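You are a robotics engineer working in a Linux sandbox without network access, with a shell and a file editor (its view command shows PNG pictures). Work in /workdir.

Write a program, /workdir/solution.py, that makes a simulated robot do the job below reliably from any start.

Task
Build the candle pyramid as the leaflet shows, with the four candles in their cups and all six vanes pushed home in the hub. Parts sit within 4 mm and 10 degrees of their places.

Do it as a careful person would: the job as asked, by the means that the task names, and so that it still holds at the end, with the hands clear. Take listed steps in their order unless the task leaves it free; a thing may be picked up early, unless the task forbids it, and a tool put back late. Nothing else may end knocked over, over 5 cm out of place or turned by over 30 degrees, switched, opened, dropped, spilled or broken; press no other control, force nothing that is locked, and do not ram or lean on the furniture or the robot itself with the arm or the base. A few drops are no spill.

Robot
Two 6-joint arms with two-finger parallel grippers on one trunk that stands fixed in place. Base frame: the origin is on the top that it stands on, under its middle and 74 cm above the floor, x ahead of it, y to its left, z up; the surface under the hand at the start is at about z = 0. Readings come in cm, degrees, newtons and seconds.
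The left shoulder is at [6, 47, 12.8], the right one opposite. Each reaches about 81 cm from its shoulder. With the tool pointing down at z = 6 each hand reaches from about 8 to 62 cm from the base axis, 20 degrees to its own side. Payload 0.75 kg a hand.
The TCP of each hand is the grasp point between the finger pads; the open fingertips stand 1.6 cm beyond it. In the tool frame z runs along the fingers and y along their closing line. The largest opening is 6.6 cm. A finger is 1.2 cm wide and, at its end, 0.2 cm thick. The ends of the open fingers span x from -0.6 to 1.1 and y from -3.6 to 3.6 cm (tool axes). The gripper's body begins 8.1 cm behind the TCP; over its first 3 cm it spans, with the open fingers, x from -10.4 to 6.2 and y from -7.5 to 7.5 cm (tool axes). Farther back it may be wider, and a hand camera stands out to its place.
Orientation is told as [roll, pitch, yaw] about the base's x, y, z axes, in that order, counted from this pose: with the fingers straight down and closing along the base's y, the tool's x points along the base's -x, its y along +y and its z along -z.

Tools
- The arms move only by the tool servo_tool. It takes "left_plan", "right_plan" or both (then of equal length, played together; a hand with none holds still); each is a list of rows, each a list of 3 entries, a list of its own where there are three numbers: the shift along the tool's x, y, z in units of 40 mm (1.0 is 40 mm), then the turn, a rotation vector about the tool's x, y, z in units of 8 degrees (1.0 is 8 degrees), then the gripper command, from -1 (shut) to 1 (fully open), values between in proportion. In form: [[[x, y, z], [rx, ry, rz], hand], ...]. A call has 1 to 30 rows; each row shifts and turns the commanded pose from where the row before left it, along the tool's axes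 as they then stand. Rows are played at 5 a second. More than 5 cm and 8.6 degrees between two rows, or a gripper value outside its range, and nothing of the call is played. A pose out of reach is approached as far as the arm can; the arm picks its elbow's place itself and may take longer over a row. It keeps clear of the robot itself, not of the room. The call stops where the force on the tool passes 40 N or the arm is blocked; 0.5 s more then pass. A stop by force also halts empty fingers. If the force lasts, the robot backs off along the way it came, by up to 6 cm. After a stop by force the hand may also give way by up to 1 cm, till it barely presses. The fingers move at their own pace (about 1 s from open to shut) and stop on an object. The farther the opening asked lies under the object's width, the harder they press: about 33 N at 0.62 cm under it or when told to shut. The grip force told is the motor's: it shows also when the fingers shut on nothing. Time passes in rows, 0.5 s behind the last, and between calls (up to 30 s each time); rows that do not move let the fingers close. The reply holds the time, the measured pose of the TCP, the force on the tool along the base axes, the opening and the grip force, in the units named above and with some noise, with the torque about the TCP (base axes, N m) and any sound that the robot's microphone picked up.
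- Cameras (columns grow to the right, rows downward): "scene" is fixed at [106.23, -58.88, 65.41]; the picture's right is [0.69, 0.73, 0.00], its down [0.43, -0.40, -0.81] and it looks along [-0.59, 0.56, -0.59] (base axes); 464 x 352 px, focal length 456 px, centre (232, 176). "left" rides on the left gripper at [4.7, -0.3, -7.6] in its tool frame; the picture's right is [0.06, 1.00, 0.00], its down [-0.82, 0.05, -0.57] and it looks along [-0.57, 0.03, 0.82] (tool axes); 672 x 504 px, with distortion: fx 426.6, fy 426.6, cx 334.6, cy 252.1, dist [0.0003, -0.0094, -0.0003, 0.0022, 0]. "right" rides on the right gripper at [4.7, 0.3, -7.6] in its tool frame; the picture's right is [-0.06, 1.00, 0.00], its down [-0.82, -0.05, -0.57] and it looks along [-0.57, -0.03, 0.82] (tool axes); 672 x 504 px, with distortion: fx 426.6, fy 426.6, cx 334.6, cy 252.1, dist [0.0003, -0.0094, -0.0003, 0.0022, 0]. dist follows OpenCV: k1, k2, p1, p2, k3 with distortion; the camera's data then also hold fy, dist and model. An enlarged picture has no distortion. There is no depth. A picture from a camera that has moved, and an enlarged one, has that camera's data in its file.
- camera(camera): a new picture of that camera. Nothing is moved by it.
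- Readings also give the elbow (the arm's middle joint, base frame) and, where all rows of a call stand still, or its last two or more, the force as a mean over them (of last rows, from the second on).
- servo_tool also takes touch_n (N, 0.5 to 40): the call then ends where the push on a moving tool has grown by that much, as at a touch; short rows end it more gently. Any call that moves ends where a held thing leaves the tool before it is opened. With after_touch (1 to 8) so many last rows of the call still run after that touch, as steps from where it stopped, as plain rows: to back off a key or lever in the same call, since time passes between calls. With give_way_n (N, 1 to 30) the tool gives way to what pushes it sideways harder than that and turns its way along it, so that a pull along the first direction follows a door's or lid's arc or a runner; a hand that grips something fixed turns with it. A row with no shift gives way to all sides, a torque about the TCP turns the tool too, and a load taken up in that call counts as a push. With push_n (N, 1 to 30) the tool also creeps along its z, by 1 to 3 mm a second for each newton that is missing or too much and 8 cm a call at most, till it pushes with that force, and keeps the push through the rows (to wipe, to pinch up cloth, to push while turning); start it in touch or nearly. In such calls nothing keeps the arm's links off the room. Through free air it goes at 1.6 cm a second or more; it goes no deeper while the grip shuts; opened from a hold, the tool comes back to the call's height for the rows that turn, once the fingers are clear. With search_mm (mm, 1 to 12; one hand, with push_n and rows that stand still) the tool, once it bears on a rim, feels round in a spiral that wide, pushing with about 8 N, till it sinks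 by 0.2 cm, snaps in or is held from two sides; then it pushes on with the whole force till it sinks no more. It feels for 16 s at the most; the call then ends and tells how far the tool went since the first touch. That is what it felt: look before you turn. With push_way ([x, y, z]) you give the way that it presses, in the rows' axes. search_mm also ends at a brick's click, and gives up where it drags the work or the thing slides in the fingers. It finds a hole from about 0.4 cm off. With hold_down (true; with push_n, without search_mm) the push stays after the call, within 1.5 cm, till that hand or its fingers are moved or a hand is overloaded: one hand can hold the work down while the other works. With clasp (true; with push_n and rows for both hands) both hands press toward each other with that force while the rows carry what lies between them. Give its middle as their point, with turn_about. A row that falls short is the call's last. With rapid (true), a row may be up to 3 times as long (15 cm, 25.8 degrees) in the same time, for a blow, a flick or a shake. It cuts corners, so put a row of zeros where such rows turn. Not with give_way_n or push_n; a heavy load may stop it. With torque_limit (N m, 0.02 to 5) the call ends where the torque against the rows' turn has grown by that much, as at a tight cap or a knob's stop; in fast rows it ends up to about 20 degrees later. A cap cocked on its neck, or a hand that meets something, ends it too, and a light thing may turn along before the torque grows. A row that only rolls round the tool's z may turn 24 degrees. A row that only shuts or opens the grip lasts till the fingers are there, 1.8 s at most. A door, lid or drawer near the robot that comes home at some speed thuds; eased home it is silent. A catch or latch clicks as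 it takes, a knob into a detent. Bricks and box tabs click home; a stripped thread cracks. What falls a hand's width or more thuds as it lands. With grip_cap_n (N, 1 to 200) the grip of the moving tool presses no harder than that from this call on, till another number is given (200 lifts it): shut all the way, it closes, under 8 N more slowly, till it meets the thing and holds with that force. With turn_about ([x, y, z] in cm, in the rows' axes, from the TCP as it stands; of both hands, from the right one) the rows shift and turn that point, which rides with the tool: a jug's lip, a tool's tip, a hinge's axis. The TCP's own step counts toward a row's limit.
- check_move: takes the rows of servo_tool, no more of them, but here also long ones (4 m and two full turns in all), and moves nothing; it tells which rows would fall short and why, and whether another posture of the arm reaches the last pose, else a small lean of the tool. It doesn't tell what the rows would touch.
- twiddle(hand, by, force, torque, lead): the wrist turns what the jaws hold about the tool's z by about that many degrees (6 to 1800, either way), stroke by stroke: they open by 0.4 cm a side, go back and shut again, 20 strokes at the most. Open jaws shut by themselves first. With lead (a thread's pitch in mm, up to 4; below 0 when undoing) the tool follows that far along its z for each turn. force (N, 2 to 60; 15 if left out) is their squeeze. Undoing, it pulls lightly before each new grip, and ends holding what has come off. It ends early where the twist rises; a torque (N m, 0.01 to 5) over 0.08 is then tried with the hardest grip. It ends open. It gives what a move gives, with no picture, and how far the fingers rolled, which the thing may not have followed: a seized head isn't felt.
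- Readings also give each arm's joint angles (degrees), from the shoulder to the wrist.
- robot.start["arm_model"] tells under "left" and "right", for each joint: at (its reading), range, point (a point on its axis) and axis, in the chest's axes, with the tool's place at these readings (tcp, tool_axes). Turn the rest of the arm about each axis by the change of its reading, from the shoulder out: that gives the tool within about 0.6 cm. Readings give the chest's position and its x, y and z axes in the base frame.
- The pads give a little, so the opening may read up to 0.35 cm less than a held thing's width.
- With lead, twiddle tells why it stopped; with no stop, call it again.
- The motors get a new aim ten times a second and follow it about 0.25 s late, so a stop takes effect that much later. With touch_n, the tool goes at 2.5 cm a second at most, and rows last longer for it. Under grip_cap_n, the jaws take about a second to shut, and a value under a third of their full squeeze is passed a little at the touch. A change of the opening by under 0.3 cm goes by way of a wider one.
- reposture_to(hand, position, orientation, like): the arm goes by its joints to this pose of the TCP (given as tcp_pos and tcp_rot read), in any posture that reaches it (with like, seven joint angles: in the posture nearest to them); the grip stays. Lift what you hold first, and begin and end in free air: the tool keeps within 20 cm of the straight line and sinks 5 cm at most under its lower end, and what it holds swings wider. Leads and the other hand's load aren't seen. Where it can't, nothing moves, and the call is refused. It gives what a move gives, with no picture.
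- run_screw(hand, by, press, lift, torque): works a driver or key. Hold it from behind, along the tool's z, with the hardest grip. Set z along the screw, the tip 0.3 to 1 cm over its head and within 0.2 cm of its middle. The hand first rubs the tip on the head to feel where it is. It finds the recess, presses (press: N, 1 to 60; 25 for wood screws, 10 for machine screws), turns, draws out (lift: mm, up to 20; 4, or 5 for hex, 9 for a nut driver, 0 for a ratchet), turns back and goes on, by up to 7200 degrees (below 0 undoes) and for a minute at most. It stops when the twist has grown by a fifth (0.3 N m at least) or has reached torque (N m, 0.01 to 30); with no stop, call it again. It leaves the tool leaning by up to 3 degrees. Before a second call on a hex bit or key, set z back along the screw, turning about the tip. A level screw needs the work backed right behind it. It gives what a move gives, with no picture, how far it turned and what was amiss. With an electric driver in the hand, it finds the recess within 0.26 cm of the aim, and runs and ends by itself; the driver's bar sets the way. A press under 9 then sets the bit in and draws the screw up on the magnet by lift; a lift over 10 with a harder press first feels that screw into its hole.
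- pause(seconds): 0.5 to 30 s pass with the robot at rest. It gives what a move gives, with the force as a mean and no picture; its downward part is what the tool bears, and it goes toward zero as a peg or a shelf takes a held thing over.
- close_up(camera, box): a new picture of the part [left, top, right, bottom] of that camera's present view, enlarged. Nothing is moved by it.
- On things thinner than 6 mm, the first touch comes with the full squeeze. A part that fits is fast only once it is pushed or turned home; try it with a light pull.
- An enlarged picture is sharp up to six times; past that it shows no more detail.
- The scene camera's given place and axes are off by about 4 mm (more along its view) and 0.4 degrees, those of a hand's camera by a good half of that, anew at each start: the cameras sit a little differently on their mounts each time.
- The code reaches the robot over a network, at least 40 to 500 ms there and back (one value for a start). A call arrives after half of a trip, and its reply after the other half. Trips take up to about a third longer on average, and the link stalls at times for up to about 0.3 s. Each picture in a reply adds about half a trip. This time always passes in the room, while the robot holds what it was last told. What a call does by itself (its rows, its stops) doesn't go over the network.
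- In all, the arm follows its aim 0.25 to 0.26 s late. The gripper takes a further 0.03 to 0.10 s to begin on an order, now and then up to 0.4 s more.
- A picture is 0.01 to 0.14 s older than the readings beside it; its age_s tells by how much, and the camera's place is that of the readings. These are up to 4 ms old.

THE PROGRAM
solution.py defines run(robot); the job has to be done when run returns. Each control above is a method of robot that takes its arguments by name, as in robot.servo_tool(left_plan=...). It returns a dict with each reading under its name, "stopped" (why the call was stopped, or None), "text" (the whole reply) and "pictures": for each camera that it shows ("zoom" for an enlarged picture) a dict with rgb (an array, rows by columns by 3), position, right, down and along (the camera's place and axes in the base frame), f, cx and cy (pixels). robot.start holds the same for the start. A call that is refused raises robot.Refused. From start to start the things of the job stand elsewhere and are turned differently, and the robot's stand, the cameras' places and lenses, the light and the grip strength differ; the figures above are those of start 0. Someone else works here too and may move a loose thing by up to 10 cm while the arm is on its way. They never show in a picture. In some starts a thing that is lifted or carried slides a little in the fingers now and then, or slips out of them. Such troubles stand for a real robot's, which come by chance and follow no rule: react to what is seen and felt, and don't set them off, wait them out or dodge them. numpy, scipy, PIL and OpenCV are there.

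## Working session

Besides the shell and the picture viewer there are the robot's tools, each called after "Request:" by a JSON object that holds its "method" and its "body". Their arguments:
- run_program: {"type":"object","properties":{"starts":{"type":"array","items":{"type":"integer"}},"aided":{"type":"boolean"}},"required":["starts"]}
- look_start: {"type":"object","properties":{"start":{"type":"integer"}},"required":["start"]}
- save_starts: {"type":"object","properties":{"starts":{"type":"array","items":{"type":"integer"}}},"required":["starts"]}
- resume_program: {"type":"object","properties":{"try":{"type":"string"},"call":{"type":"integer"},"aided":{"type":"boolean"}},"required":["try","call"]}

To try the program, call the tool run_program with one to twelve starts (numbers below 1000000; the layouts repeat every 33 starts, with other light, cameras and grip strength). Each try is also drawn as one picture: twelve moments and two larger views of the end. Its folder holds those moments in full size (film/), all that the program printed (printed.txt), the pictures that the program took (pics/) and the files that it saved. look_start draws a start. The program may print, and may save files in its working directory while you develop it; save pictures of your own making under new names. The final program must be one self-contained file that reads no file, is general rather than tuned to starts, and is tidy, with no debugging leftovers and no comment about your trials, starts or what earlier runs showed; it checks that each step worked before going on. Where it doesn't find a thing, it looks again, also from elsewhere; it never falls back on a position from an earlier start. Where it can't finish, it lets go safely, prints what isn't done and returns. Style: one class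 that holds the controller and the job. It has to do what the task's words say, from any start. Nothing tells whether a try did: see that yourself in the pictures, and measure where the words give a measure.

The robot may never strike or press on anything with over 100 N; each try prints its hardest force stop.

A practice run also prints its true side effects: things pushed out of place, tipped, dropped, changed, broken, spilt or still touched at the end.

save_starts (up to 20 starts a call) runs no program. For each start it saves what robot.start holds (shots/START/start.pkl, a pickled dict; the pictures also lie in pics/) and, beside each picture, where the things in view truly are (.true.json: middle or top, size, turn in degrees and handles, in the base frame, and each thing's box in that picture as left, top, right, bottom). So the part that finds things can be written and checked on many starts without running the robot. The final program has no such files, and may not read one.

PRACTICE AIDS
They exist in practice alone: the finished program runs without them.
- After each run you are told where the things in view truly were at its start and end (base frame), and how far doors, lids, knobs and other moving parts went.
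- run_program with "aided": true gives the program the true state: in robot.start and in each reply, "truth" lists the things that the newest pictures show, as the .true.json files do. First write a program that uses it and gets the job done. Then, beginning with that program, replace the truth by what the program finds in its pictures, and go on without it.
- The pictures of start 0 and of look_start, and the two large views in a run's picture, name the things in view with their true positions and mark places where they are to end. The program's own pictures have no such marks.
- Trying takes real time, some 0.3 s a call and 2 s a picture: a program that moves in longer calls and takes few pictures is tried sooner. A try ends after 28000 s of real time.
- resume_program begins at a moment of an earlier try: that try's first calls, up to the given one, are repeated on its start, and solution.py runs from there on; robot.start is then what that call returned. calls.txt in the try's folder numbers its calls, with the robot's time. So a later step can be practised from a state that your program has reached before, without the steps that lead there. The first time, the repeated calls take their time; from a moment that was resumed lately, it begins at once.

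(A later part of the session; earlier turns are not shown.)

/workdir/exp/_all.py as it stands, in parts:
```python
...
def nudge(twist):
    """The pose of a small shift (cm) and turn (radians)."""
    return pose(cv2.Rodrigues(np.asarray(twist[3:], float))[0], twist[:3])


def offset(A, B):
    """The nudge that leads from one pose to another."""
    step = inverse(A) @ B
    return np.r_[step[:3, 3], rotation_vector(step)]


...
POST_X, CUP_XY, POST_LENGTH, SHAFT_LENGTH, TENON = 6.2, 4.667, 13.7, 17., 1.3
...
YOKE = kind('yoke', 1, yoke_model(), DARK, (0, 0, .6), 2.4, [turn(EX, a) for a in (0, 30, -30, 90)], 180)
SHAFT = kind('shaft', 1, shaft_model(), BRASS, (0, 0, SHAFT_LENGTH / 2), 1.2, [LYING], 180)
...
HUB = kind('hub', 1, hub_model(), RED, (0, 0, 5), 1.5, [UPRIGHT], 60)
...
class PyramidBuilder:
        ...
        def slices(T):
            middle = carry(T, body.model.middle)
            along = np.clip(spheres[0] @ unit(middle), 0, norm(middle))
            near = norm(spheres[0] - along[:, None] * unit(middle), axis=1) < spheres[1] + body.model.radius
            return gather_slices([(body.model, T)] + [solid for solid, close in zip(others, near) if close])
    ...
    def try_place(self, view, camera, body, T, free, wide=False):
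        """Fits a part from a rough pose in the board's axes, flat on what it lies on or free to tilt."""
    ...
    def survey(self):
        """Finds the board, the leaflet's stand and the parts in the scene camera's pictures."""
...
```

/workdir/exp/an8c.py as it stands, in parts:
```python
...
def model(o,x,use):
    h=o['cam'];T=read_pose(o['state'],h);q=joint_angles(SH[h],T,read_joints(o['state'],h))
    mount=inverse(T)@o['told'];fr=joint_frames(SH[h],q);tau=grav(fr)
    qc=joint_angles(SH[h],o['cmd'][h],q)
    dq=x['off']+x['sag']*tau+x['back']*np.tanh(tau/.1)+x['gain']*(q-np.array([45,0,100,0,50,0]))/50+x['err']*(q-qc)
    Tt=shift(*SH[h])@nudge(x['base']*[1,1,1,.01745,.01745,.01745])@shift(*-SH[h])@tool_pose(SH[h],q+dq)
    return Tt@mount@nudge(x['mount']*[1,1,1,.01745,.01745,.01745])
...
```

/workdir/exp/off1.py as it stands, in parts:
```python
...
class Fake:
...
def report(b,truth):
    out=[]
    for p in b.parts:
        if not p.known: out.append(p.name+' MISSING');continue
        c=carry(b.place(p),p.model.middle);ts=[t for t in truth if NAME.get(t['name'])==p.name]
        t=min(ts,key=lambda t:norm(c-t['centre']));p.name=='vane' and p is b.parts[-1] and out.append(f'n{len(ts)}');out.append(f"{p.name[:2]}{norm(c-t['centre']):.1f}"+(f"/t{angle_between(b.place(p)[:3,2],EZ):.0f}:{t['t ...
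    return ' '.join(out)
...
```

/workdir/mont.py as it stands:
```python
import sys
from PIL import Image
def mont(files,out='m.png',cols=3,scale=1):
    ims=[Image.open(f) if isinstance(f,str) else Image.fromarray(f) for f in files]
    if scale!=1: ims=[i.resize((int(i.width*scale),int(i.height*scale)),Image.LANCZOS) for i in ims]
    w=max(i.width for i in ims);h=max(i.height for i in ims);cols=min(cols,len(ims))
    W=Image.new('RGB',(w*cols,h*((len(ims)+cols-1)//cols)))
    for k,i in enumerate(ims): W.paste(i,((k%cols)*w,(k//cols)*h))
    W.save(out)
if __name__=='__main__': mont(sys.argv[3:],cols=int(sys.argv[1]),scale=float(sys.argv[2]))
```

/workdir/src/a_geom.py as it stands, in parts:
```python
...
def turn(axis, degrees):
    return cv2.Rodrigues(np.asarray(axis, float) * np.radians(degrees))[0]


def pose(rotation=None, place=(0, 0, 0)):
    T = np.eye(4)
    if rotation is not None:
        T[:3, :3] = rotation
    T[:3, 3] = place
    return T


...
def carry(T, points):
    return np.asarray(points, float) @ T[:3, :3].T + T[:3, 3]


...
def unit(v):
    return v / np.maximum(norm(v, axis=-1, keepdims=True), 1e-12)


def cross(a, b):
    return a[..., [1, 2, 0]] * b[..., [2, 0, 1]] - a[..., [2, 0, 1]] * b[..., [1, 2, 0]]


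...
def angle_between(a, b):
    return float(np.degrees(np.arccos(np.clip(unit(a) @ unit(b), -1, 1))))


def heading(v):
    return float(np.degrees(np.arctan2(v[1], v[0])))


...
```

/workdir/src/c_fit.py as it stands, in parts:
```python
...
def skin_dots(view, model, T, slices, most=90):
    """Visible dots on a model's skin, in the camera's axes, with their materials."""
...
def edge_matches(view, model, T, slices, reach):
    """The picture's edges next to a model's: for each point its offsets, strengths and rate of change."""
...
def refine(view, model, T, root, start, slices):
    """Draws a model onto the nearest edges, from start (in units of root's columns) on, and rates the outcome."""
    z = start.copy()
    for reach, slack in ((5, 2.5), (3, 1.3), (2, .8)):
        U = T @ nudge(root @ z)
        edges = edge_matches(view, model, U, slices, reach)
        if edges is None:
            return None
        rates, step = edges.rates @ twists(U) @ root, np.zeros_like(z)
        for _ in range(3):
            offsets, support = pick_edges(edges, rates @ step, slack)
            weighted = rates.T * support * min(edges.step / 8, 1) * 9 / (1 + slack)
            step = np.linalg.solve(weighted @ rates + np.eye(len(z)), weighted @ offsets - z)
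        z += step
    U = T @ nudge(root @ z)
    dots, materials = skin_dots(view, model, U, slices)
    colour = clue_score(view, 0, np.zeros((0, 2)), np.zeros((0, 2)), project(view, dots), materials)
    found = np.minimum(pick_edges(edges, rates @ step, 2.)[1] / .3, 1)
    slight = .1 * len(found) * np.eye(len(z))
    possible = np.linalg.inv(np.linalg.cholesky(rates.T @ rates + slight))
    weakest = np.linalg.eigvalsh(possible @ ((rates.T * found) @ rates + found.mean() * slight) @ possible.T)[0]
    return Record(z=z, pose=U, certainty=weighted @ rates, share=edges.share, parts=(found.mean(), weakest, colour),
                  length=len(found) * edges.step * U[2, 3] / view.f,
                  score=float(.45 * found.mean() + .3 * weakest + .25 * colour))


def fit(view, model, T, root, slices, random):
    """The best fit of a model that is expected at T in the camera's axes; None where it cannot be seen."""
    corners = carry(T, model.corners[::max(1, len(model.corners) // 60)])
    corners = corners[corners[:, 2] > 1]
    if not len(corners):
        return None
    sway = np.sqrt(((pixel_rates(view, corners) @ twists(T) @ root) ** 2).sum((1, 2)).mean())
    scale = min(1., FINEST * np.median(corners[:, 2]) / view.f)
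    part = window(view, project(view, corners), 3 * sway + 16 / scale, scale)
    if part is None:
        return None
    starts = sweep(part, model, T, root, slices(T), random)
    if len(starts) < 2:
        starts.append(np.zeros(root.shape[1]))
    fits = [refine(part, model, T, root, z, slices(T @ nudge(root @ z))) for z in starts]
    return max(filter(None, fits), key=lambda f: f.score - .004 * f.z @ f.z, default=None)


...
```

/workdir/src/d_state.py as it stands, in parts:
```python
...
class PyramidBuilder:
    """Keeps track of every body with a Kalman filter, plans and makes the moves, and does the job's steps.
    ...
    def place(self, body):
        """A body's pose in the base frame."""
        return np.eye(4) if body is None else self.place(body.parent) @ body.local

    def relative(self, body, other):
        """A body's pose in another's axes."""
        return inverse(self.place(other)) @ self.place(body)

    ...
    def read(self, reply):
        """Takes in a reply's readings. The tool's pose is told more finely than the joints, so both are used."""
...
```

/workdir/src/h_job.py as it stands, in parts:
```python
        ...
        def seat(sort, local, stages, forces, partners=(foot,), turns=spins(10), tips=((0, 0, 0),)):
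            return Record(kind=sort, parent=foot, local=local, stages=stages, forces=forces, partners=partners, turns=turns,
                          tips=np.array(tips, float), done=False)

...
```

```bash
cd /workdir; cat src/g_move.py src/h_job.py exp/dev.py exp/run1.py build.sh exp/lib.py exp/off1.py
```

```text
    # ------------------------------------------------------------ moving

    def rows(self, arm, aims):
        """The servo's rows that take an arm's command through these postures."""
        rows = []
        for q in aims:
            whole = offset(*tool_pose(arm.shoulder, np.array([arm.aim, q])))
            count = int(max(norm(whole[:3]) / 4.2, np.degrees(norm(whole[3:])) / 7.5)) + 1
            poses = tool_pose(arm.shoulder, np.linspace(arm.aim, q, count + 1))
            for step in map(offset, poses, poses[1:]):
                rows.append([(step[:3] / 4).tolist(), (np.degrees(step[3:]) / 8).tolist(), 2 * arm.opening / WIDEST - 1])
            arm.aim = q
        return rows

    def play(self, aims, **options):
        """Commands one arm or both through their postures."""
        plans = {arm: self.rows(arm, aims[arm]) for arm in aims}
        count = max(map(len, plans.values()))
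        for arm, rows in plans.items():
            rows += self.rows(arm, [arm.aim] * (count - len(rows)))
        for first in range(0, count, 30):
            reply = self.read(self.robot.servo_tool(
                **{arm.name + '_plan': rows[first:first + 30] for arm, rows in plans.items()}, **options))
            if reply['stopped']:
                for arm in plans:
                    arm.aim, arm.adrift = self.neutral(arm), True
                raise Trouble(f'a move was stopped: {reply["stopped"]}')

    def neutral(self, arm):
        """The command under which an arm stays where it is without pushing."""
        return arm.q - lag(arm.q, 0) - arm.bias

    def anchor(self, arm):
        """Sends an arm to where it is, so that its command is known exactly again."""
        arm.aim, arm.adrift = self.neutral(arm), False
        T = tool_pose(arm.shoulder, arm.aim)
        self.read(self.robot.reposture_to(hand=arm.name, position=T[:3, 3].tolist(), orientation=told_turn(T),
                                          like=self.reply[arm.name + '_joint angles']))

    def follow(self, arm, postures, free=True):
        """Takes the joints through some postures; each is commanded ahead by its sag and its friction."""
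        aims, reached, way = [], arm.q, np.zeros(6)
        for q in postures:
            moves = np.abs(q - reached) > .06
            way, reached = np.where(moves, np.sign(q - reached), way), np.where(moves, q, reached)
            aims.append(q - lag(q, way) - arm.bias)
        self.play({arm: aims})
        if free:
            arm.bias += .15 * (arm.q - reached)

    def go(self, arm, goal):
        """Takes an arm to a posture by a clear way; the other arm is parked if it is too near."""
        if not np.isfinite(goal).all():
            raise Trouble(f'the {arm.name} arm cannot reach that far')
        if arm.adrift:
            self.anchor(arm)
        path, postures = [arm.q] + self.route(arm, goal), []
        for a, b in zip(path, path[1:]):
            steps = np.linspace(0, 1, int(travel(b - a) / 2.7) + 4)[1:, None]
            postures += list(a + (b - a) * (steps - .12 * np.sin(2 * np.pi * steps)))
        self.follow(arm, postures)

    def slide(self, arm, T, step=.8, free=True):
        """Takes the hand to a pose on a straight line."""
        start = self.place(arm.hand)
        whole = offset(start, T)
        parts = np.linspace(0, 1, int(max(norm(whole[:3]), 12 * norm(whole[3:])) / step) + 2)[1:]
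        postures = self.postures(arm, np.array([start @ nudge(whole * part) for part in parts]))
        if not (np.abs(np.diff(postures, axis=0, prepend=[arm.q])) < 25).all():
            raise Trouble(f'the {arm.name} arm cannot go straight there')
        self.follow(arm, postures, free)

    def settle(self, arm, T, points, within):
        """Takes the hand to a pose, till these of its points are no farther off than within."""
        for _ in range(4):
            if norm(carry(self.place(arm.hand), points) - carry(T, points), axis=1).max() < within:
                break
            self.slide(arm, T)

    def press(self, pushes):
        """Lets hands bear on what they touch, each with a force through a point, and eases off again."""
        aims = {}
        for arm, (force, point) in pushes.items():
            torques = np.r_[force, cross(point, force)] @ joint_twists(joint_frames(arm.shoulder, arm.q)) / 100
            lead = np.degrees(torques / STIFFNESS)
            full = arm.q - arm.bias - lag(arm.q, np.clip(lead / FRICTION, -1, 1)) + lead
            aims[arm] = [*np.linspace(arm.aim, full, 6)[1:], full]
        self.play(aims)
        self.play({arm: np.linspace(arm.aim, self.neutral(arm), 4)[1:] for arm in pushes})

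    def set_fingers(self, arm, opening, force=200):
        arm.opening = opening
        self.play({arm: [arm.aim]}, grip_cap_n=force)

    def park(self, arm):
        goal = self.postures(arm, pose(aim(-20 * arm.side, 80), (28, 36 * arm.side, 30)))
        if travel(goal - arm.q) > 4:
            self.go(arm, goal)

    def reach(self, arm, poses):
        """Takes the hand to the first of some poses that it is going to work at, with the other arm out of the way."""
        other, postures = self.other(arm), self.postures(arm, np.array(poses))
        bounds = boxes(self.arm_solids(other))
        if np.isfinite(postures).all() and min(self.spaces(arm, q, WIDEST, bounds).min() for q in postures) < 3:
            self.park(other)
        self.go(arm, postures[0])

    def viewpoints(self, arm, spots, subjects, doubt, way=EZ):
        """Postures in which an arm's camera shows some spots, the best first: those with a free view that leaves
        the least of a doubt about their place across a way."""
        middle, eye = spots.mean(0), arm.camera.local[:3, 3]
        spots = np.concatenate([spots + 1.2 * side for side in (*np.eye(3), *-np.eye(3))])
        hands = np.array([pose(aim(azimuth, slope + 17), middle - aim(azimuth, slope)[:, 2] * distance) @ shift(*-eye)
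                          for azimuth in range(-135, 136, 15) for slope in (10, 22, 35, 50) for distance in (27, 34, 42)])
        postures = self.postures(arm, hands)
        solids, bounds = self.solids([arm, *subjects]), self.obstacles([arm])
        across, rated = np.eye(3) - np.outer(way, way), []
        for q, hand, cost in zip(postures, hands, strain(postures)):
            if cost < 3 and hand[2, 3] > 12:
                place = carry(hand, eye)
                ray = unit(middle - place)
                shown = 1 - hidden(spots - place, gather_slices([(model, shift(*-place) @ T) for model, T in solids])).mean()
                left = np.linalg.inv(np.linalg.inv(doubt) + shown ** 2 * (np.eye(3) - .99 * np.outer(ray, ray)) / .025 ** 2)
                rated.append((np.sqrt(np.trace(across @ left)) * 50 + 3 * (1 - shown) + cost / 3 + travel(q - arm.q) / 80, q))
        for _, q in sorted(rated, key=lambda pair: pair[0]):
            if self.spaces(arm, q, WIDEST, bounds).min() >= 3:
                yield q

    # ------------------------------------------------------------ handling a part

    def confirm(self, body, cameras):
        """Looks whether a loose part is where it is thought to be, and round about if it is not."""
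        axes = twists(inverse(self.place(body)) @ shift(*carry(self.place(body), body.model.middle)))
        self.loosen(body, axes @ spread((.25, .25, .02), (.3, .3, 2.5)) @ axes.T)
        seen = [self.look(camera, [body])[0] for camera in cameras]
        if True not in seen:
            body.known = False
        return body.known

    def take(self, plan):
        """Picks a part up as planned. False if it is no longer where the plan has it."""
        arm, body = plan.arm, plan.start.body
        grips, planned = body.kind.grips, self.place(body)
        tool, held = plan.start.places[plan.first] @ grips.poses[plan.grip], grips.held[plan.grip]
        arm.opening = grips.gaps[plan.grip]
        self.reach(arm, [planned @ tool @ shift(z=-back) for back in (BACK_OFF, 0)])
        if not self.confirm(body, (arm.camera, self.scene)):
            return False
        hand = self.place(body) @ tool
        moved = offset(planned @ tool, hand)
        if norm(moved[:3]) > 1 or norm(moved[3:]) > .17:
            return False
        tips = np.array([(.4, 0, 1.7)])
        self.settle(arm, hand @ shift(z=-BACK_OFF), tips, .3)
        self.slide(arm, hand)
        self.settle(arm, hand, tips, .16)
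        self.set_fingers(arm, 0, GRIP_FORCE.get(body.name, 200))
        LOG('gripped', body.name, arm.gap, grips.widths[plan.grip], self.reply[arm.name + '_finger_force'])
        axes = twists(held)
        self.put(body, arm.hand, inverse(held), axes @ spread((.2, .03, .2), (2, 4, 2)) @ axes.T)
        arm.held, arm.release = body, grips.gaps[plan.grip]
        self.slide(arm, shift(*plan.start.way) @ self.place(arm.hand))
        self.look(arm.camera, [body])
        return True

    def let_go(self, arm, parent):
        """Opens the fingers, leaves the part to a parent, and draws the hand back."""
        body, arm.held = arm.held, None
        self.attach(body, parent)
        self.loosen(body, spread(.12, 2))
        self.set_fingers(arm, arm.release)
        self.slide(arm, self.place(arm.hand) @ shift(z=-BACK_OFF))

    def best_place(self, arm, station):
        """Which of a station's poses suits the part as it lies in the hand; None if none does."""
        held = inverse(arm.held.local)[None]
        grips = Record(held=held, gaps=[arm.release], widths=[arm.gap], least=0)
        k, cost = self.easiest(arm, station, grips, held, 0, 30)
        return k if cost < 30 else None

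    def put_down(self, arm, station):
        body, T = arm.held, station.poses[self.best_place(arm, station)]
        self.reach(arm, [shift(z=height) @ T @ inverse(body.local) for height in (3, 0)])
        self.look(arm.camera, [body])
        self.look(self.scene, [body])
        self.slide(arm, shift(z=.5) @ T @ inverse(body.local))
        self.slide(arm, shift(z=-.25) @ T @ inverse(body.local), .3, free=False)
        self.let_go(arm, self.board)

    def home(self, seat):
        """Where a seat's part belongs, going by the parts that carry it."""
        foot, *_ = (self.place(body) for body in self.parts)
        return self.place(seat.parent) @ seat.local

    def watch(self, arm, seat, spots, afresh):
        """Looks at a held part and its seat from several sides."""
        body, helper = arm.held, self.other(arm)
        bodies = [*seat.partners, body]
        points = np.concatenate([carry(self.place(body), body.model.corners), spots + 2, spots - 2])
        seen = [self.look(camera, bodies, points) for camera in (arm.camera, self.scene)]
        for count in range(3):
            rates = np.c_[np.eye(3), -cross(spots.mean(0), np.eye(3)).T] @ (self.rates(body) - self.rates(seat.partners[0]))
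            doubt = rates @ self.doubt @ rates.T
            if count and np.trace(doubt[:2, :2]) < .045 ** 2:
                LOG('doubt', np.sqrt(np.diag(doubt)))
                break
            if count or afresh:
                q = next(self.viewpoints(helper, spots, bodies, doubt), helper.q)
                if travel(q - helper.q) > 4:
                    self.go(helper, q)
            seen.append(self.look(helper.camera, bodies, points))
        return seen

    def insert(self, arm, seat, station):
        body = arm.held
        spin_ = station.places[self.best_place(arm, station)]
        spin_ = inverse(self.home(seat)) @ self.place(station.parent) @ spin_
        way = unit(station.way)

        def hand(height):
            return shift(*way * height) @ self.home(seat) @ spin_ @ inverse(body.local)

        def tips():
            return carry(body.local @ inverse(spin_), seat.tips)

        def miss():
            return (carry(self.place(arm.hand), tips()) - carry(self.home(seat), seat.tips))

        self.reach(arm, [hand(norm(station.way)), hand(0)])
        axes = twists(inverse(body.local))
        self.loosen(body, axes @ spread((.2, .01, .2), (.3, 3, .3)) @ axes.T)
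        self.loosen(seat.partners[0], spread((.1, .1, 0), (0, 0, .5)))
        self.watch(arm, seat, carry(self.place(arm.hand), tips()), True)
        for stage in seat.stages:
            for count in range(9):
                self.slide(arm, hand(stage + .4))
                if count in (3, 6) or (count == 0 and stage != seat.stages[0]):
                    self.loosen(body, axes @ spread((.1, .01, .1), (.3, 2, .3)) @ axes.T)
                    self.watch(arm, seat, carry(self.place(arm.hand), tips()), True)
                    self.slide(arm, hand(stage + .4))
                self.slide(arm, hand(stage - .7), .3, free=False)
                LOG('peck', stage, miss(), self.reply[arm.name + '_contact_force'])
                if (miss() @ way).max() < stage - .35:
                    break
        self.slide(arm, hand(-.2), .3, free=False)
        LOG('down', miss(), self.reply[arm.name + '_contact_force'])
        for force in seat.forces:
            self.press({arm: (-way * force, carry(self.place(arm.hand), tips()).mean(0))})
            LOG('pressed', force, miss(), self.reply[arm.name + '_contact_force'])
        self.loosen(body, axes @ spread((.2, .01, .2), (.3, 3, .3)) @ axes.T)
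        self.watch(arm, seat, carry(self.place(arm.hand), tips()), False)
        LOG('in', miss())
        self.let_go(arm, seat.parent)
        for camera in (self.scene, self.other(arm).camera):
            self.look(camera, [*seat.partners, body])
        body.seat = seat
        LOG('left', offset(self.home(seat) @ spin_, self.place(body)))

    def fill(self, seat):
        for _ in range(4):
            body = min((body for body in self.parts if body.kind is seat.kind and body.known and not body.seat),
                       key=lambda body: self.place(body)[1, 3])
            start = self.station(body, body, seat.kind.alike, (0, 0, 3))
            goal = self.station(body, None, self.home(seat) @ seat.turns, (0, 0, seat.stages[0] + 1.5), seat=True)
            plan = self.plan_job(start, goal)
            LOG('plan', body.name, plan.arm.name, plan.cost, plan.goal is goal)
            if self.take(plan):
                if plan.goal is goal:
                    return self.insert(plan.arm, seat, goal)
                self.put_down(plan.arm, plan.goal)
            elif not body.known:
                self.search(self.panorama(), self.scene, seat.kind, WORK_PLACE)

    def start_up(self):
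        for arm in self.arms:
            self.park(arm)
        self.survey()
        foot = self.parts[0]
        for arm in self.arms:
            for count in range(2):
                if count:
                    self.go(arm, next(self.viewpoints(arm, self.place(foot)[None, :3, 3], [foot], np.eye(3))))
                view = self.picture(arm.camera)
                for body in [arm.hand] + [body for body in self.parts if body.known]:
                    self.track(view, arm.camera, body)

    def plan_seats(self):
        foot, turntable, *posts, yoke, shaft = self.parts[:6]

        def seat(sort, local, stages, forces, partners=(foot,), turns=spins(10), tips=((0, 0, 0),)):
            return Record(kind=sort, parent=foot, local=local, stages=stages, forces=forces, partners=partners, turns=turns,
                          tips=np.array(tips, float), done=False)

        def far_first(places):
            return sorted(places, key=lambda T: -norm((self.place(foot) @ T)[:3, 3] - self.right.shoulder))

        self.seats = [seat(TURNTABLE, shift(z=1.6), [1], [])]
        self.seats += [seat(POST, T, [1.3], [4, 10, 18]) for T in far_first([shift(x, 0, 1.7) for x in (-POST_X, POST_X)])]
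        self.seats += [seat(YOKE, shift(z=14.1), [1.3], [4, 10, 18], posts, YOKE.alike, [(-POST_X, 0, 0), (POST_X, 0, 0)]),
                       seat(SHAFT, shift(z=1.7), [13.6, 4.3], [4], (yoke, turntable, foot))]
        self.seats += [seat(CANDLE, T, [1.3], [4, 10], turns=CANDLE.alike) for T in far_first([shift(x, y, 1.7) for x, y in CUPS])]
        self.seats += [seat(HUB, shift(z=16.5), [2.2], [4, 10], (shaft, yoke))]


# ================================================================ DEV HARNESS
import io, pickle, time, os, sys, traceback, re
np.set_printoptions(precision=2, suppress=True, linewidth=220)
NAME={'pyramid foot':'foot','tree turntable':'turntable','turned post':'post','pyramid yoke':'yoke','brass shaft':'shaft','small beeswax candle':'candle','vane hub':'hub','pyramid vane':'vane'}
_S = Record(calls=0, t=0., out=None, pics=0, truth=None, t0=time.time())
def LOG(*a):
    if _S.out is None: _S.out = open('log.txt', 'a')
    a = [np.round(x, 2) if isinstance(x, (float, np.floating)) else x for x in a]
    print(f'[{_S.calls} {_S.t:.0f}s]', *[str(x).replace('\n', '') for x in a], file=_S.out, flush=True)
def draw(view, placed, slices, scale=1, colors=None):
    im = cv2.resize(view.rgb, None, fx=scale, fy=scale, interpolation=cv2.INTER_CUBIC)
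    for k, (m, T) in enumerate(placed):
        e = edge_points(view, m, T, slices, 1500, 4 / scale)
        if e is None: continue
        for u in project(view, carry(T, e.local)):
            u = (u + .5) * scale - .5
            im[min(int(round(u[1])), im.shape[0] - 1), min(int(round(u[0])), im.shape[1] - 1)] = colors[k] if colors else (0, 255, 255)
    return im
class Spy:
    def __init__(s, robot): s.r = robot; s.start = robot.start; s.Refused = robot.Refused
    def __getattr__(s, name):
        def call(**k):
            r = getattr(s.r, name)(**k); _S.calls += 1; _S.t = r.get('t', _S.t)
            if r.get('truth'): _S.truth = r['truth']
            extra = [l for l in r['text'].split('\n') if l.strip() and not re.match(r'(t:|left_|right_|chest|(left|right) joints allow|Picture|picture)', l)]
            if name not in ('camera', 'close_up') and (extra or r['stopped']): LOG('TEXT', name, r['stopped'], ' | '.join(extra)[:400])
            return r
        return call
def _globals():
    g = {}
    for k in KINDS:
        g['k' + k.name] = k; g['m' + k.name] = k.model
    return g
class _P(pickle.Pickler):
    def persistent_id(s, o):
        if isinstance(o, Spy): return 'robot'
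        if o is Record: return 'Record'
        if isinstance(o, Record):
            for n, v in _globals().items():
                if v is o: return n
def checkpoint(b, tag):
    d = dict(b.__dict__); d['reply'] = None
    with open(f'ck_{_S.calls:04d}_{tag}.pkl', 'wb') as f: _P(f).dump(d)
def restore(path, robot):
    class U(pickle.Unpickler):
        def persistent_load(s, n): return robot if n == 'robot' else Record if n == 'Record' else _globals()[n]
    b = Dev.__new__(Dev); b.__dict__.update(U(open(path, 'rb')).load())
    return b
class Dev(PyramidBuilder):
    def picture(self, camera, points=None):
        self.flush()
        q0 = [a.q for a in self.arms]
        v = super().picture(camera, points)
        for a, q in zip(self.arms, q0):
            if VERBOSE and np.abs(a.q - q).max() > .08: LOG('  crept', a.name, a.q - q)
        _S.view = v, camera, [], _S.calls
        return v
    def flush(self):
        if getattr(_S, 'view', None) and _S.view[2]:
            v, c, L, n = _S.view; os.makedirs('ov', exist_ok=True)
            eye = inverse(self.place(c))
            if _S.calls == n:
                sl0 = gather_slices([(m, eye @ T) for m, T in self.solids([a for a in self.arms if a.camera is c]) + [(a.hand.model, self.place(a.hand)) for a in self.arms]])
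                im = draw(v, [(b.model, self.relative(b, c)) for b, _, _ in L], sl0, 1, [{True: (0, 255, 255), False: (255, 0, 0), None: (255, 255, 0)}[r] for _, r, _ in L])
                cv2.imwrite(f'ov/{n:04d}_{c.name}.jpg', im[..., ::-1], [1, 93])
            LOG('  look', c.name, f'f{v.f:.0f}', ' '.join(t for *_, t in L))
        _S.view = None
    def try_fit(self, view, camera, body):
        _S.fit = r = super().try_fit(view, camera, body)
        return r
    def track(self, view, camera, body, *a, **k):
        ok = super().track(view, camera, body, *a, **k); r = _S.fit
        if getattr(_S, 'view', None) and r is not None:
            _S.view[2].append((body, ok, f"{body.name}:{ {True:'+',False:'-',None:'?'}[ok]}{r.score:.2f}/z{norm(r.z):.1f}/s{r.share:.1f}"))
        return ok
    def look(self, *a, **k):
        r = super().look(*a, **k); self.flush(); return r
    def play(self, *a, **k):
        self.flush(); return super().play(*a, **k)
    def follow(self, arm, postures, *a, **k):
        q0 = arm.q
        super().follow(arm, postures, *a, **k)
        with open('moves.txt', 'a') as f: print(arm.side, int(k.get('free', a[-1] if a else True)), *np.round(np.r_[q0, postures[-2] if len(postures) > 1 else q0, postures[-1], arm.aim, arm.q], 3), file=f)
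        if VERBOSE: LOG('  move', arm.name[0], len(postures), 'dq', np.round(postures[-1] - q0, 1), 'err', arm.q - postures[-1], 'tip', (tool_pose(arm.shoulder, arm.q) - tool_pose(arm.shoulder, postures[-1]))[:3, 3])
    def compare(self, bodies=None):
        if not _S.truth: return
        out = ''
        for b in bodies or self.parts:
            c = carry(self.place(b), b.model.middle); ts = [t for t in _S.truth if NAME.get(t['name']) == b.name]
            if ts and b.known:
                t = min(ts, key=lambda t: norm(c - t['centre'])); out += f"{b.name} " + (f"{t['centre']} t{t['tilt']} " if bodies else '') + f"d{np.round(c - t['centre'], 2)} | "
        LOG('TRUTH', out)
    def watch(self, arm, seat, *a, **k):
        r = super().watch(arm, seat, *a, **k); self.compare([*seat.partners, arm.held]); return r
    def let_go(self, arm, *a, **k):
        _S.last = arm.held; return super().let_go(arm, *a, **k)
def start(robot):
    spy = Spy(robot); LOG('start')
    if robot.start['t'] > .5:
        path = open('/workdir/resume.txt').read().strip(); b = restore(path, spy); _S.calls = int(os.path.basename(path)[3:7])
        b.read(robot.start)
    else:
        b = Dev(spy)
    return b
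VERBOSE = False
def run(robot):
    b = start(robot)
    try:
        if not hasattr(b, 'seats'):
            b.start_up(); b.flush(); b.compare(); b.plan_seats(); checkpoint(b, 'up')
        for n, seat in enumerate(b.seats[:10]):
            if not seat.done:
                b.fill(seat); seat.done = True; b.compare([p for p in b.parts if p.seat or p.kind is FOOT]); checkpoint(b, seat.kind.name)
                LOG('cpu', time.process_time(), 'real', time.time() - _S.t0)
    except Exception:
        LOG(' // '.join(l.strip() for l in traceback.format_exc().split('\n') if '~~' not in l and '^^' not in l)[-700:]); print('FAILED')
#!/bin/bash
# build.sh RUNFILE : dev build
cd /workdir; (echo "import os; os.environ['OPENBLAS_NUM_THREADS']='1'"; cat src/[a-y]_*.py exp/dev.py $1) > solution.py; python3 -m py_compile solution.py && echo built
import glob,sys,pickle,time,os
os.environ['OPENBLAS_NUM_THREADS']='1'
sys.path.insert(0,'/workdir')
def LOG(*a): print(*a)
exec(compile(''.join(open(f).read() for f in sorted(glob.glob('/workdir/src/[a-y]_*.py'))),'/workdir/exp/_all.py','exec'))
open('/workdir/exp/_all.py','w').write(''.join(open(f).read() for f in sorted(glob.glob('/workdir/src/[a-y]_*.py'))))
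np.set_printoptions(precision=2,suppress=True,linewidth=200)
from mont import mont
def draw(view,placed,scale=1,slices=None,color=(0,255,255)):
    im=cv2.resize(view.rgb,None,fx=scale,fy=scale,interpolation=cv2.INTER_CUBIC)
    sl=slices or gather_slices(placed)
    for m,T in placed:
        e=edge_points(view,m,T,sl,1500,4/scale)
        if e is None: continue
        for u,o in zip(project(view,carry(T,e.local)),e.outline):
            u=(u+.5)*scale-.5;im[min(int(round(u[1])),im.shape[0]-1),min(int(round(u[0])),im.shape[1]-1)]=color if o else (255,0,255)
    return im
NAME={'pyramid foot':'foot','tree turntable':'turntable','turned post':'post','pyramid yoke':'yoke','brass shaft':'shaft','small beeswax candle':'candle','vane hub':'hub','pyramid vane':'vane'}
from lib import *
class Fake:
    def __init__(s,r):
        s.L=pickle.load(open(f'/workdir/runs/009_start{r}/log.pkl','rb'))
        st=pickle.load(open(f'/workdir/shots/0/start.pkl','rb'))
        s.state=dict(s.L[0]['state']);s.start=dict(s.state);s.start['arm_model']=st['arm_model']
        pk={l['cam']:l for l in s.L[::-1] if l['tag']=='park'}
        s.start['pictures']={'scene':s.L[0]['pic'],'left':pk['left']['pic'],'right':pk['right']['pic']}
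    def camera(s,camera): return dict(s.state,pictures={camera:s.start['pictures'][camera]})
    def close_up(s,camera,box):
        t=f'tile{round(box[0]/116)}{round(box[1]/88)}'
        for l in s.L:
            if l['tag']==t: return dict(s.state,pictures={'zoom':l['pic']})
        p=dict(s.L[0]['pic']);b=[int(x) for x in box];p['rgb']=cv2.resize(p['rgb'][b[1]:b[3],b[0]:b[2]],None,fx=4,fy=4);p['f']*=4;p['cx']=(p['cx']-b[0])*4;p['cy']=(p['cy']-b[1])*4
        return dict(s.state,pictures={'zoom':p})
def report(b,truth):
    out=[]
    for p in b.parts:
        if not p.known: out.append(p.name+' MISSING');continue
        c=carry(b.place(p),p.model.middle);ts=[t for t in truth if NAME.get(t['name'])==p.name]
        t=min(ts,key=lambda t:norm(c-t['centre']));p.name=='vane' and p is b.parts[-1] and out.append(f'n{len(ts)}');out.append(f"{p.name[:2]}{norm(c-t['centre']):.1f}"+(f"/t{angle_between(b.place(p)[:3,2],EZ):.0f}:{t['tilt']}" if p.name in('hub','yoke','turntable') else ''))
    return ' '.join(out)
if __name__=='__main__':
  import lib
  if len(sys.argv)>2: lib.LOG=lambda *a:None
  for r in sys.argv[1:]:
    f=Fake(r);b=PyramidBuilder(f);t=time.time();V=[];pan=b.panorama
    b.panorama=lambda:(V.append(pan()),V[-1])[1]
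    b.survey();print(r,f'{time.time()-t:.1f}s',report(b,f.L[0]['truth']))
    eye=inverse(b.place(b.scene));cv2.imwrite(f'/tmp/s{r}.png',draw(V[0],[(m,eye@T) for m,T in b.solids()])[...,::-1])
```

View /workdir/start0/pics/000_scene.png

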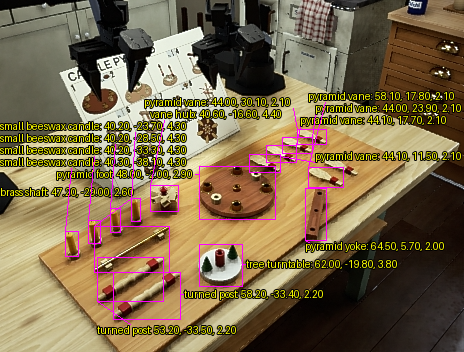

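```bash
cd /workdir; cat runs/017_start0/log.txt | cut -c1-260 | head -70; cd exp; python3 off1.py 100 101 104
```

```text
[0 0s] start
[16 14s] board 0.85
[16 14s] board 0.79
[16 14s] stand 0.68
[16 14s] post adopt False 0.84
[16 14s] foot adopt True 0.86
[16 14s] candle adopt True 0.93
[16 14s] candle adopt True 0.97
[16 14s] hub adopt False 0.82
[16 14s] vane adopt True 0.94
[16 14s] vane adopt True 0.89
[16 14s] vane adopt True 0.92
[16 14s] vane adopt True 0.75
[16 14s] vane adopt True 0.77
[16 14s] vane adopt False 0.77
[16 14s] turntable adopt True 0.93
[16 14s] shaft adopt False 0.66
[17 14s]   look left f427 hand:+1.00/z2.6/s0.8 yoke:+0.93/z1.6/s0.9 vane:+0.78/z1.0/s0.4 vane:+0.82/z0.6/s0.3 vane:+0.93/z0.6/s0.9 vane:+0.93/z1.0/s0.5 vane:+0.95/z1.4/s0.9
[19 52s]   look left f427 hand:+0.96/z1.2/s1.0 foot:+0.93/z2.4/s0.8 turntable:+0.88/z1.2/s0.5 post:+0.81/z0.7/s0.4 post:+0.74/z1.1/s0.6 yoke:+0.88/z2.6/s0.8 shaft:-0.35/z0.6/s1.0 hub:+0.90/z0.9/s0.1 vane:+0.96/z0.7/s0.7
[20 52s]   look right f427 hand:+0.98/z1.7/s1.0 foot:?0.31/z3.2/s0.1 turntable:+0.86/z1.1/s0.6 post:+0.95/z0.8/s0.6 post:+0.84/z0.8/s0.9 yoke:+0.97/z0.9/s0.4 shaft:-0.29/z2.2/s1.0 candle:+0.83/z1.2/s0.7 candle:+0.79/z0.5/s0.6 candle:+0.83/z1.3/s0.6 candle:+0.9
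[22 57s]   look right f427 hand:+0.94/z1.0/s1.0 foot:+0.91/z2.2/s0.9 turntable:+0.90/z1.5/s0.7 yoke:+0.98/z0.9/s0.6 shaft:?0.10/z0.1/s1.0 vane:+0.86/z0.7/s0.3 vane:+0.90/z0.9/s0.8 vane:+0.70/z0.4/s0.3 vane:+0.93/z1.0/s0.7 vane:+0.84/z1.6/s0.6 vane:?0.47/z0.6/s
[22 57s] TRUTH foot d[-0.59 -0.03 -0.16] | turntable d[-0.53 -0.07 -0.17] | post d[-0.49 -0.2  -0.01] | post d[-0.52 -0.12 -0.02] | yoke d[-0.5   0.06 -0.33] | shaft d[21.05 -0.34 -0.62] | candle d[-0.6  -0.09  0.01] | candle d[-0.55 -0.04  0.01] | candle d[-0
[22 57s] plan turntable right 0.06 True
[24 64s]   look right f427 turntable:+0.93/z0.9/s0.5
[25 64s]   look scene f2192 turntable:+0.89/z1.4/s0.7
[27 68s] gripped turntable 1.69 1.78 33.2
[29 69s]   look right f427 turntable:+0.90/z0.3/s0.4
[31 74s]   look right f427 foot:+0.84/z1.2/s0.2 turntable:+0.91/z0.3/s0.4
[32 74s]   look scene f2608 foot:+0.86/z1.4/s0.6 turntable:+0.78/z0.7/s0.6
[34 78s]   look left f645 foot:+0.83/z1.9/s0.5 turntable:+0.85/z1.2/s0.5
[34 78s] doubt [0.02 0.02 0.02]
[34 78s] TRUTH foot [48.0, -2.0, 2.9] t0 d[-0.47 -0.02 -0.15] | turntable [47.8, -2.1, 7.6] t1 d[-0.42  0.06 -0.18] | 
[36 81s] peck 1 [[-0.07  0.04  0.32]] [1.0, 2.5, 1.8]
[37 82s] down [[ 0.03  0.1  -0.03]] [2.1, 2.8, 8.9]
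[38 82s]   look right f427 foot:+0.68/z1.5/s0.2 turntable:+0.91/z0.4/s0.4
[39 82s]   look scene f2638 foot:+0.82/z0.8/s0.6 turntable:+0.83/z0.7/s0.6
[40 82s]   look left f657 foot:+0.86/z3.5/s0.5 turntable:+0.86/z1.8/s0.5
[40 82s] doubt [0.01 0.02 0.01]
[40 82s] TRUTH foot [48.0, -2.0, 2.9] t0 d[-0.44 -0.01 -0.15] | turntable [48.0, -1.9, 5.4] t0 d[-0.43 -0.04 -0.12] | 
[40 82s] in [[-0.    0.07  0.03]]
[43 87s]   look scene f2515 foot:+0.79/z0.6/s0.7 turntable:+0.90/z0.4/s0.7
[44 87s]   look left f668 foot:+0.87/z1.0/s0.6 turntable:+0.90/z1.2/s0.6
[44 87s] left [ 0.08  0.03  0.03  0.   -0.    0.  ]
[44 87s] TRUTH foot [48.0, -2.0, 2.9] t0 d[-0.43 -0.02 -0.14] | turntable [48.0, -1.9, 5.4] t0 d[-0.43 -0.03 -0.12] | 
[44 87s] cpu 36.05 real 139.47
[44 87s] plan post right 1.93 True
[47 97s]   look right f427 post:+0.86/z0.9/s0.7
[48 97s]   look scene f2156 post:+0.82/z2.2/s0.4
[51 102s] gripped post 1.47 1.58 33.8
[53 104s]   look right f427 post:+0.88/z0.4/s0.7
[56 116s]   look right f427 post:+0.73/z1.0/s0.8
[57 116s]   look scene f2304 foot:+0.96/z0.7/s0.3 post:+0.72/z1.5/s0.2
[59 119s]   look left f567 foot:+0.90/z1.0/s0.5 post:+0.93/z2.7/s0.6
[60 119s]   look left f567 foot:+0.91/z0.9/s0.6 post:+0.93/z1.6/s0.6
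[60 119s] doubt [0.03 0.03 0.02]
[60 119s] TRUTH foot [48.0, -2.0, 2.9] t0 d[-0.44 -0.03 -0.13] | post [48.0, 4.1, 12.7] t180 d[-0.45 -0.04 -0.13] | 
[62 123s] peck 1.3 [[ 0.04 -0.05  0.66]] [0.8, 0.6, 1.6]
[63 125s] down [[ 0.04 -0.05  0.05]] [-7.3, -4.4, 3.4]
[65 128s] pressed 4 [[ 0.24 -0.33  0.06]] [-6.6, -5.3, -0.9]
[67 131s] pressed 10 [[ 1.05 -1.78 -1.37]] [11.9, 6.4, 0.4]
[68 133s] TEXT servo_tool stopped in row 6 (right hand): the force on the tool passed its limit at 42 N (the readings are from after the stop); the commanded pose is now the measured one stops so far: 1, the hardest at 42 N | stopped in row 6 (right hand): the
[68 133s] heckpoint(b, seat.kind.name) // File "solution.py", line 1837, in fill // return self.insert(plan.arm, seat, goal) // File "solution.py", line 1816, in insert // self.press({arm: (-way * force, carry(self.place(arm.hand), tips()).mean(0))}) // File "
100 11.3s fo0.9 tu1.0/t0:0 po1.0 po1.1 yo1.3/t90:90 sh1.0 ca1.1 ca1.1 ca1.1 ca1.1 hu1.0/t0:0 va0.9 va0.7 va0.7 va5.7 va1.0 n5 va0.8
101 15.0s fo0.3 tu0.3/t0:0 po0.5 po0.4 yo0.5/t0:0 sh0.1 ca0.5 ca0.4 ca0.4 ca0.5 hub MISSING va0.4 va0.8 va1.0 va0.3 va6.0 n5 va0.4
104 18.9s fo0.3 tu0.1/t0:0 po0.1 po0.1 yoke MISSING sh0.4 ca0.3 ca1.6 ca0.3 ca6.1 hu0.2/t0:0 va0.7 va1.1 va1.2 va0.9 va0.8 n5 va6.9
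```

```bash
cd /workdir/exp; cat > t1.py <<'E'
from off1 import *
import lib
for mode in (0,1):
  orig=lib.fit_noise
  if mode==0: lib.fit_noise=lambda v,m,T: np.eye(6)*1e-8
  for r in (101,104):
    f=Fake(r);b=PyramidBuilder(f);t=time.time()
    b.survey();print(mode,r,f'{time.time()-t:.1f}s',report(b,f.L[0]['truth']))
  lib.fit_noise=orig
E
python3 t1.py
```

```text
board 0.753156201264952
board 0.9188390242749099
stand 0.5216956708727118
shaft adopt False 0.8
candle adopt False 0.82
foot adopt True 0.95
hub adopt True 0.87
0 101 14.3s fo0.5 tu0.7/t0:0 po0.9 po0.9 yo0.8/t0:0 sh0.6 ca0.9 ca0.9 ca0.8 ca0.9 hu1.0/t60:60 va0.6 va0.7 va0.6 va0.6 va0.6 n5 va6.0
board 0.8346398752805303
board 0.8087714925978879
stand 0.6393080442064898
hub adopt False 0.83
vane adopt True 0.92
0 104 13.0s fo0.5 tu0.4/t0:0 po0.2 po0.2 yoke MISSING sh0.4 ca0.3 ca0.3 ca0.3 ca0.3 hu0.3/t0:0 va0.9 va0.7 va7.1 va0.7 va0.4 n5 va0.6
board 0.818109692449878
board 0.9237255372816325
stand 0.520668668962387
post adopt False 0.7
post adopt False 0.82
candle adopt False 0.75
candle adopt False 0.75
candle adopt False 0.75
vane adopt True 0.98
vane adopt True 0.97
vane adopt True 1.0
vane adopt True 0.8
vane adopt False 0.81
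1 101 15.3s fo0.3 tu0.3/t0:0 po0.5 po0.4 yo0.5/t0:0 sh0.1 ca0.5 ca0.4 ca0.4 ca0.5 hub MISSING va0.4 va0.8 va1.0 va0.3 va6.0 n5 va0.4
board 0.8580489670752457
board 0.8113138702286091
stand 0.6292924559245268
post adopt False 0.79
post adopt False 0.8
shaft adopt False 0.68
candle adopt False 0.67
candle adopt True 0.82
hub adopt False 0.78
vane adopt True 0.94
vane adopt True 0.95
vane adopt True 0.91
vane adopt False 0.76
turntable adopt True 0.93
candle adopt True 1.0
1 104 19.2s fo0.3 tu0.1/t0:0 po0.1 po0.1 yoke MISSING sh0.4 ca0.3 ca1.6 ca0.3 ca6.1 hu0.2/t0:0 va0.7 va1.1 va1.2 va0.9 va0.8 n5 va6.9
```

```bash
cd /workdir/exp; cat > t1.py <<'E'
from off1 import *
import lib
orig=lib.fit_noise
lib.fit_noise=lambda v,m,T: np.eye(6)*1e-8
f=Fake(101);b=PyramidBuilder(f);V=[];pan=b.panorama
b.panorama=lambda:(V.append(pan()),V[-1])[1]
b.survey()
for body in [b.parts[2],b.parts[6],b.parts[12]]:
  T=body.local.copy()
  for mode in (0,1):
    lib.fit_noise=orig if mode else (lambda v,m,T: np.eye(6)*1e-8)
    r=b.try_place(V[0],b.scene,body,T,False)
    print(body.name,mode,r.score,r.parts,r.z,r.share,offset(b.relative(body,b.scene),r.pose))
    if mode: print(np.sqrt(np.diag(orig(V[0],body.model,b.relative(body,b.scene)))))
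  body.known=True
E
python3 t1.py | tail -9
```

```text
post 0 0.9375173273417892 (np.float64(0.9927921608647157), np.float64(0.9841294831100948), np.float64(0.7820880400785548)) [-0.   -0.01  0.01  0.15 -0.   -0.04] 0.746031746031746 [-0.   -0.    0.01  0.    0.   -0.  ]
post 1 0.7729274718495143 (np.float64(0.9898572054223178), np.float64(0.9500726339749994), np.float64(0.1698797568678856)) [-0.05 -0.28 -0.01  0.06  0.01 -0.02] 0.464 [-0.05 -0.14  0.13  0.    0.   -0.  ]
[0.13 0.48 0.49 0.01 0.01 0.01]
candle 0 0.8365597905009658 (np.float64(0.9133600070266582), np.float64(0.7049375617887356), np.float64(0.8562660752093956)) [ 0.   -0.01 -0.02  0.02 -0.   -0.27] 0.7959183673469388 [ 0.   -0.   -0.    0.   -0.   -0.03]
candle 1 0.7499999999999993 (np.float64(1.0), np.float64(0.9999999999999979), 0.0) [-0.17 -0.22 -0.23 -0.05 -0.1  -0.03] 0.56 [-0.13 -0.36 -0.38 -0.   -0.   -0.  ]
[0.43 1.15 1.09 0.01 0.01 0.01]
vane 0 0.9361525228333718 (np.float64(0.9889805592536157), np.float64(0.9633339224115144), np.float64(0.8084443777831616)) [ 0.06  0.01 -0.3   0.11  0.67  0.03] 0.8616352201257862 [ 0.04  0.01 -0.03  0.    0.    0.  ]
vane 1 0.861457619386926 (np.float64(0.9959247155159746), np.float64(0.9830769037241366), np.float64(0.47347370514998566)) [ 0.18  0.13 -0.41 -0.01  0.28  0.02] 0.3924050632911392 [ 0.12  0.12 -0.29 -0.    0.    0.  ]
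[0.22 0.24 0.6  0.01 0.01 0.01]
```

```bash
cd /workdir; python3 - <<'E'
import re
p='src/c_fit.py';s=open(p).read()
s=s.replace("edges = edge_matches(view, model, U, slices, reach)","edges = edge_matches(view, model, U, slices(U), reach)")
s=s.replace("dots, materials = skin_dots(view, model, U, slices)\n","dots, materials = skin_dots(view, model, U, slices(U))\n")
s=s.replace("refine(part, model, T, root, z, slices(T @ nudge(root @ z)))","refine(part, model, T, root, z, slices)")
open(p,'w').write(s)
E
cd exp; (python3 off1.py 100 101 104 107 & python3 off1.py 113 123 125 129; wait)
```

```text
100 11.0s fo0.7 tu0.9/t0:0 po0.9 po0.9 yo0.9/t90:90 sh0.9 ca1.0 ca1.0 ca1.0 ca1.0 hu0.9/t0:0 va0.5 va5.8 va0.6 va0.7 va0.5 n5 va0.6
101 16.0s fo0.8 tu0.8/t0:0 po1.0 po1.0 yo0.9/t0:0 sh0.9 ca1.1 ca1.1 ca1.0 ca1.1 hu1.2/t60:60 va0.9 va6.3 va0.8 va0.8 va0.8 n5 va0.7
104 9.6s fo0.4 tu0.7/t0:0 po0.4 po0.4 yo1.5/t37:29 sh0.8 ca0.4 ca0.4 ca0.5 ca0.5 hu0.8/t0:0 va1.1 va0.5 va0.6 va6.5 va0.6 n5 va0.6
107 13.9s fo0.9 tu0.3/t0:0 po0.4 po0.4 yo0.7/t0:0 sh1.2 ca0.4 ca0.4 ca0.4 ca0.4 hu0.8/t81:81 va0.9 va5.8 va0.8 va0.7 va0.9 n5 va0.8
113 14.1s fo0.6 tu0.7/t0:0 po0.7 po0.8 yo0.8/t0:0 sh0.7 ca0.8 ca0.8 ca0.8 ca0.7 hu0.8/t60:60 va0.6 va5.7 va0.8 va0.6 va0.6 n5 va0.6
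123 10.0s fo0.5 tu0.5/t0:0 po0.5 po0.5 yo0.5/t0:0 sh0.2 ca0.5 ca0.6 ca0.6 ca0.5 hu0.4/t0:0 va1.0 va6.3 va1.1 va0.6 va0.6 n5 va1.0
125 19.7s fo0.4 tu0.8/t18:18 po0.8 po0.8 yo3.5/t168:0 sh0.4 ca0.9 ca0.9 ca0.8 ca0.8 hu0.6/t0:0 va0.4 va6.0 va0.4 va0.4 va0.3 n5 va0.3
129 10.8s fo0.5 tu0.3/t0:0 po0.3 po0.3 yo0.3/t28:29 sh0.9 ca0.1 ca0.2 ca0.2 ca0.1 hu0.3/t0:0 va0.6 va0.3 va0.4 va5.7 va0.2 n5 va0.2
```

```bash
cd /workdir; python3 - <<'E'
p='src/h_job.py';s=open(p).read()
s=s.replace('''        foot, *_ = (self.place(body) for body in self.parts)
        return self.place(seat.parent) @ seat.local
''','''        foot, _, *posts, yoke, shaft = (self.place(body) for body in self.parts[:6])
        T = self.place(seat.parent) @ seat.local

        def upper(T, length, back):
            return max(carry(T, [(0, 0, back), (0, 0, length - back)]), key=lambda point: point[2])

        if seat.kind is YOKE:
            a, b = (upper(post, POST_LENGTH, TENON) for post in posts)
            return pose(tilt(T[:3, 0], (a - b) * np.sign((a - b) @ T[:3, 0])) @ T[:3, :3], (a + b) / 2)
        if seat.kind in (SHAFT, HUB):
            axis = carry(yoke, YOKE.model.middle) - carry(foot, (0, 0, 1.7))
            return pose(tilt(T[:3, 2], axis) @ T[:3, :3], T[:3, 3] if seat.kind is SHAFT else upper(shaft, SHAFT_LENGTH, 2.2))
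        return T
''')
s=s.replace("[4, 10, 18]","[]").replace("[4, 10]","[]").replace("[4]","[]")
open(p,'w').write(s)
p='src/a_geom.py';s=open(p).read()
s=s.replace('''def heading(v):''','''def tilt(a, b):
    """The least turn that brings one direction onto another."""
    return turn(unit(cross(a, b)), angle_between(a, b))


def heading(v):''')
open(p,'w').write(s)
E
./build.sh exp/run1.py
```

```text
built
```

Request:
{"method": "run_program", "body": {"starts": [0], "aided": true}}

```text
start 0: the program ran to its end; ended at 211 s after 136 calls; force stops 0; side effects: pyr yoke is still touched; pyramid leaflet is still touched; picture: runs/018_start0/film.png
truly, at the start (base frame, cm): pyramid foot middle [48.0, -2.0, 2.9], turned 90.0 degrees; tree turntable middle [62.0, -19.8, 3.8], turned 80.0 degrees; turned post middle [53.2, -33.5, 2.2], turned 29.0 degrees; turned post middle [58.2, -33.4, 2.2], turned 29.0 degrees; pyramid yoke middle [64.5, 5.7, 2.0], turned 121.0 degrees; brass shaft middle [47.2, -29.0, 2.6], turned -180.0 degrees; small beeswax candle middle [40.3, -38.1, 4.3], turned 90.0 degrees; small beeswax candle middle [40.2, -33.3, 4.3], turned 90.0 degrees; small beeswax candle middle [40.2, -28.5, 4.3], turned 90.0 degrees; small beeswax candle middle [40.2, -23.7, 4.3], turned 90.0 degrees; vane hub middle [40.6, -16.6, 4.4], turned 90.0 degrees; pyramid vane middle [44.1, 11.5, 2.1], turned 90.0 degrees; pyramid vane middle [44.1, 17.7, 2.1], turned 90.0 degrees; pyramid vane middle [44.0, 23.9, 2.1], turned 90.0 degrees; pyramid vane middle [44.0, 30.1, 2.1], turned 90.0 degrees; pyramid vane middle [58.1, 17.8, 2.1], turned 90.0 degrees
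truly, at the end (base frame, cm): pyramid foot middle [48.0, -2.0, 2.9], turned 90.0 degrees; tree turntable middle [48.1, -2.0, 5.4], turned 70.0 degrees; turned post middle [48.0, 4.2, 10.0], turned 4.0 degrees; turned post middle [48.1, -8.2, 10.0], turned -30.0 degrees; pyramid yoke middle [64.5, 5.8, 4.7], turned 121.0 degrees; brass shaft middle [47.2, -29.0, 2.6], turned -180.0 degrees; small beeswax candle middle [40.3, -38.1, 4.3], turned 90.0 degrees; small beeswax candle middle [40.2, -33.3, 4.3], turned 90.0 degrees; small beeswax candle middle [40.2, -28.5, 4.3], turned 90.0 degrees; small beeswax candle middle [40.2, -23.7, 4.3], turned 90.0 degrees; vane hub middle [40.6, -16.6, 4.4], turned 90.0 degrees; pyramid vane middle [44.1, 11.5, 2.1], turned 90.0 degrees; pyramid vane middle [44.1, 17.7, 2.1], turned 90.0 degrees; pyramid vane middle [44.0, 23.9, 2.1], turned 90.0 degrees; pyramid vane middle [44.0, 30.1, 2.1], turned 90.0 degrees; pyramid vane middle [58.1, 17.8, 2.1], turned 90.0 degrees
FAILED
```

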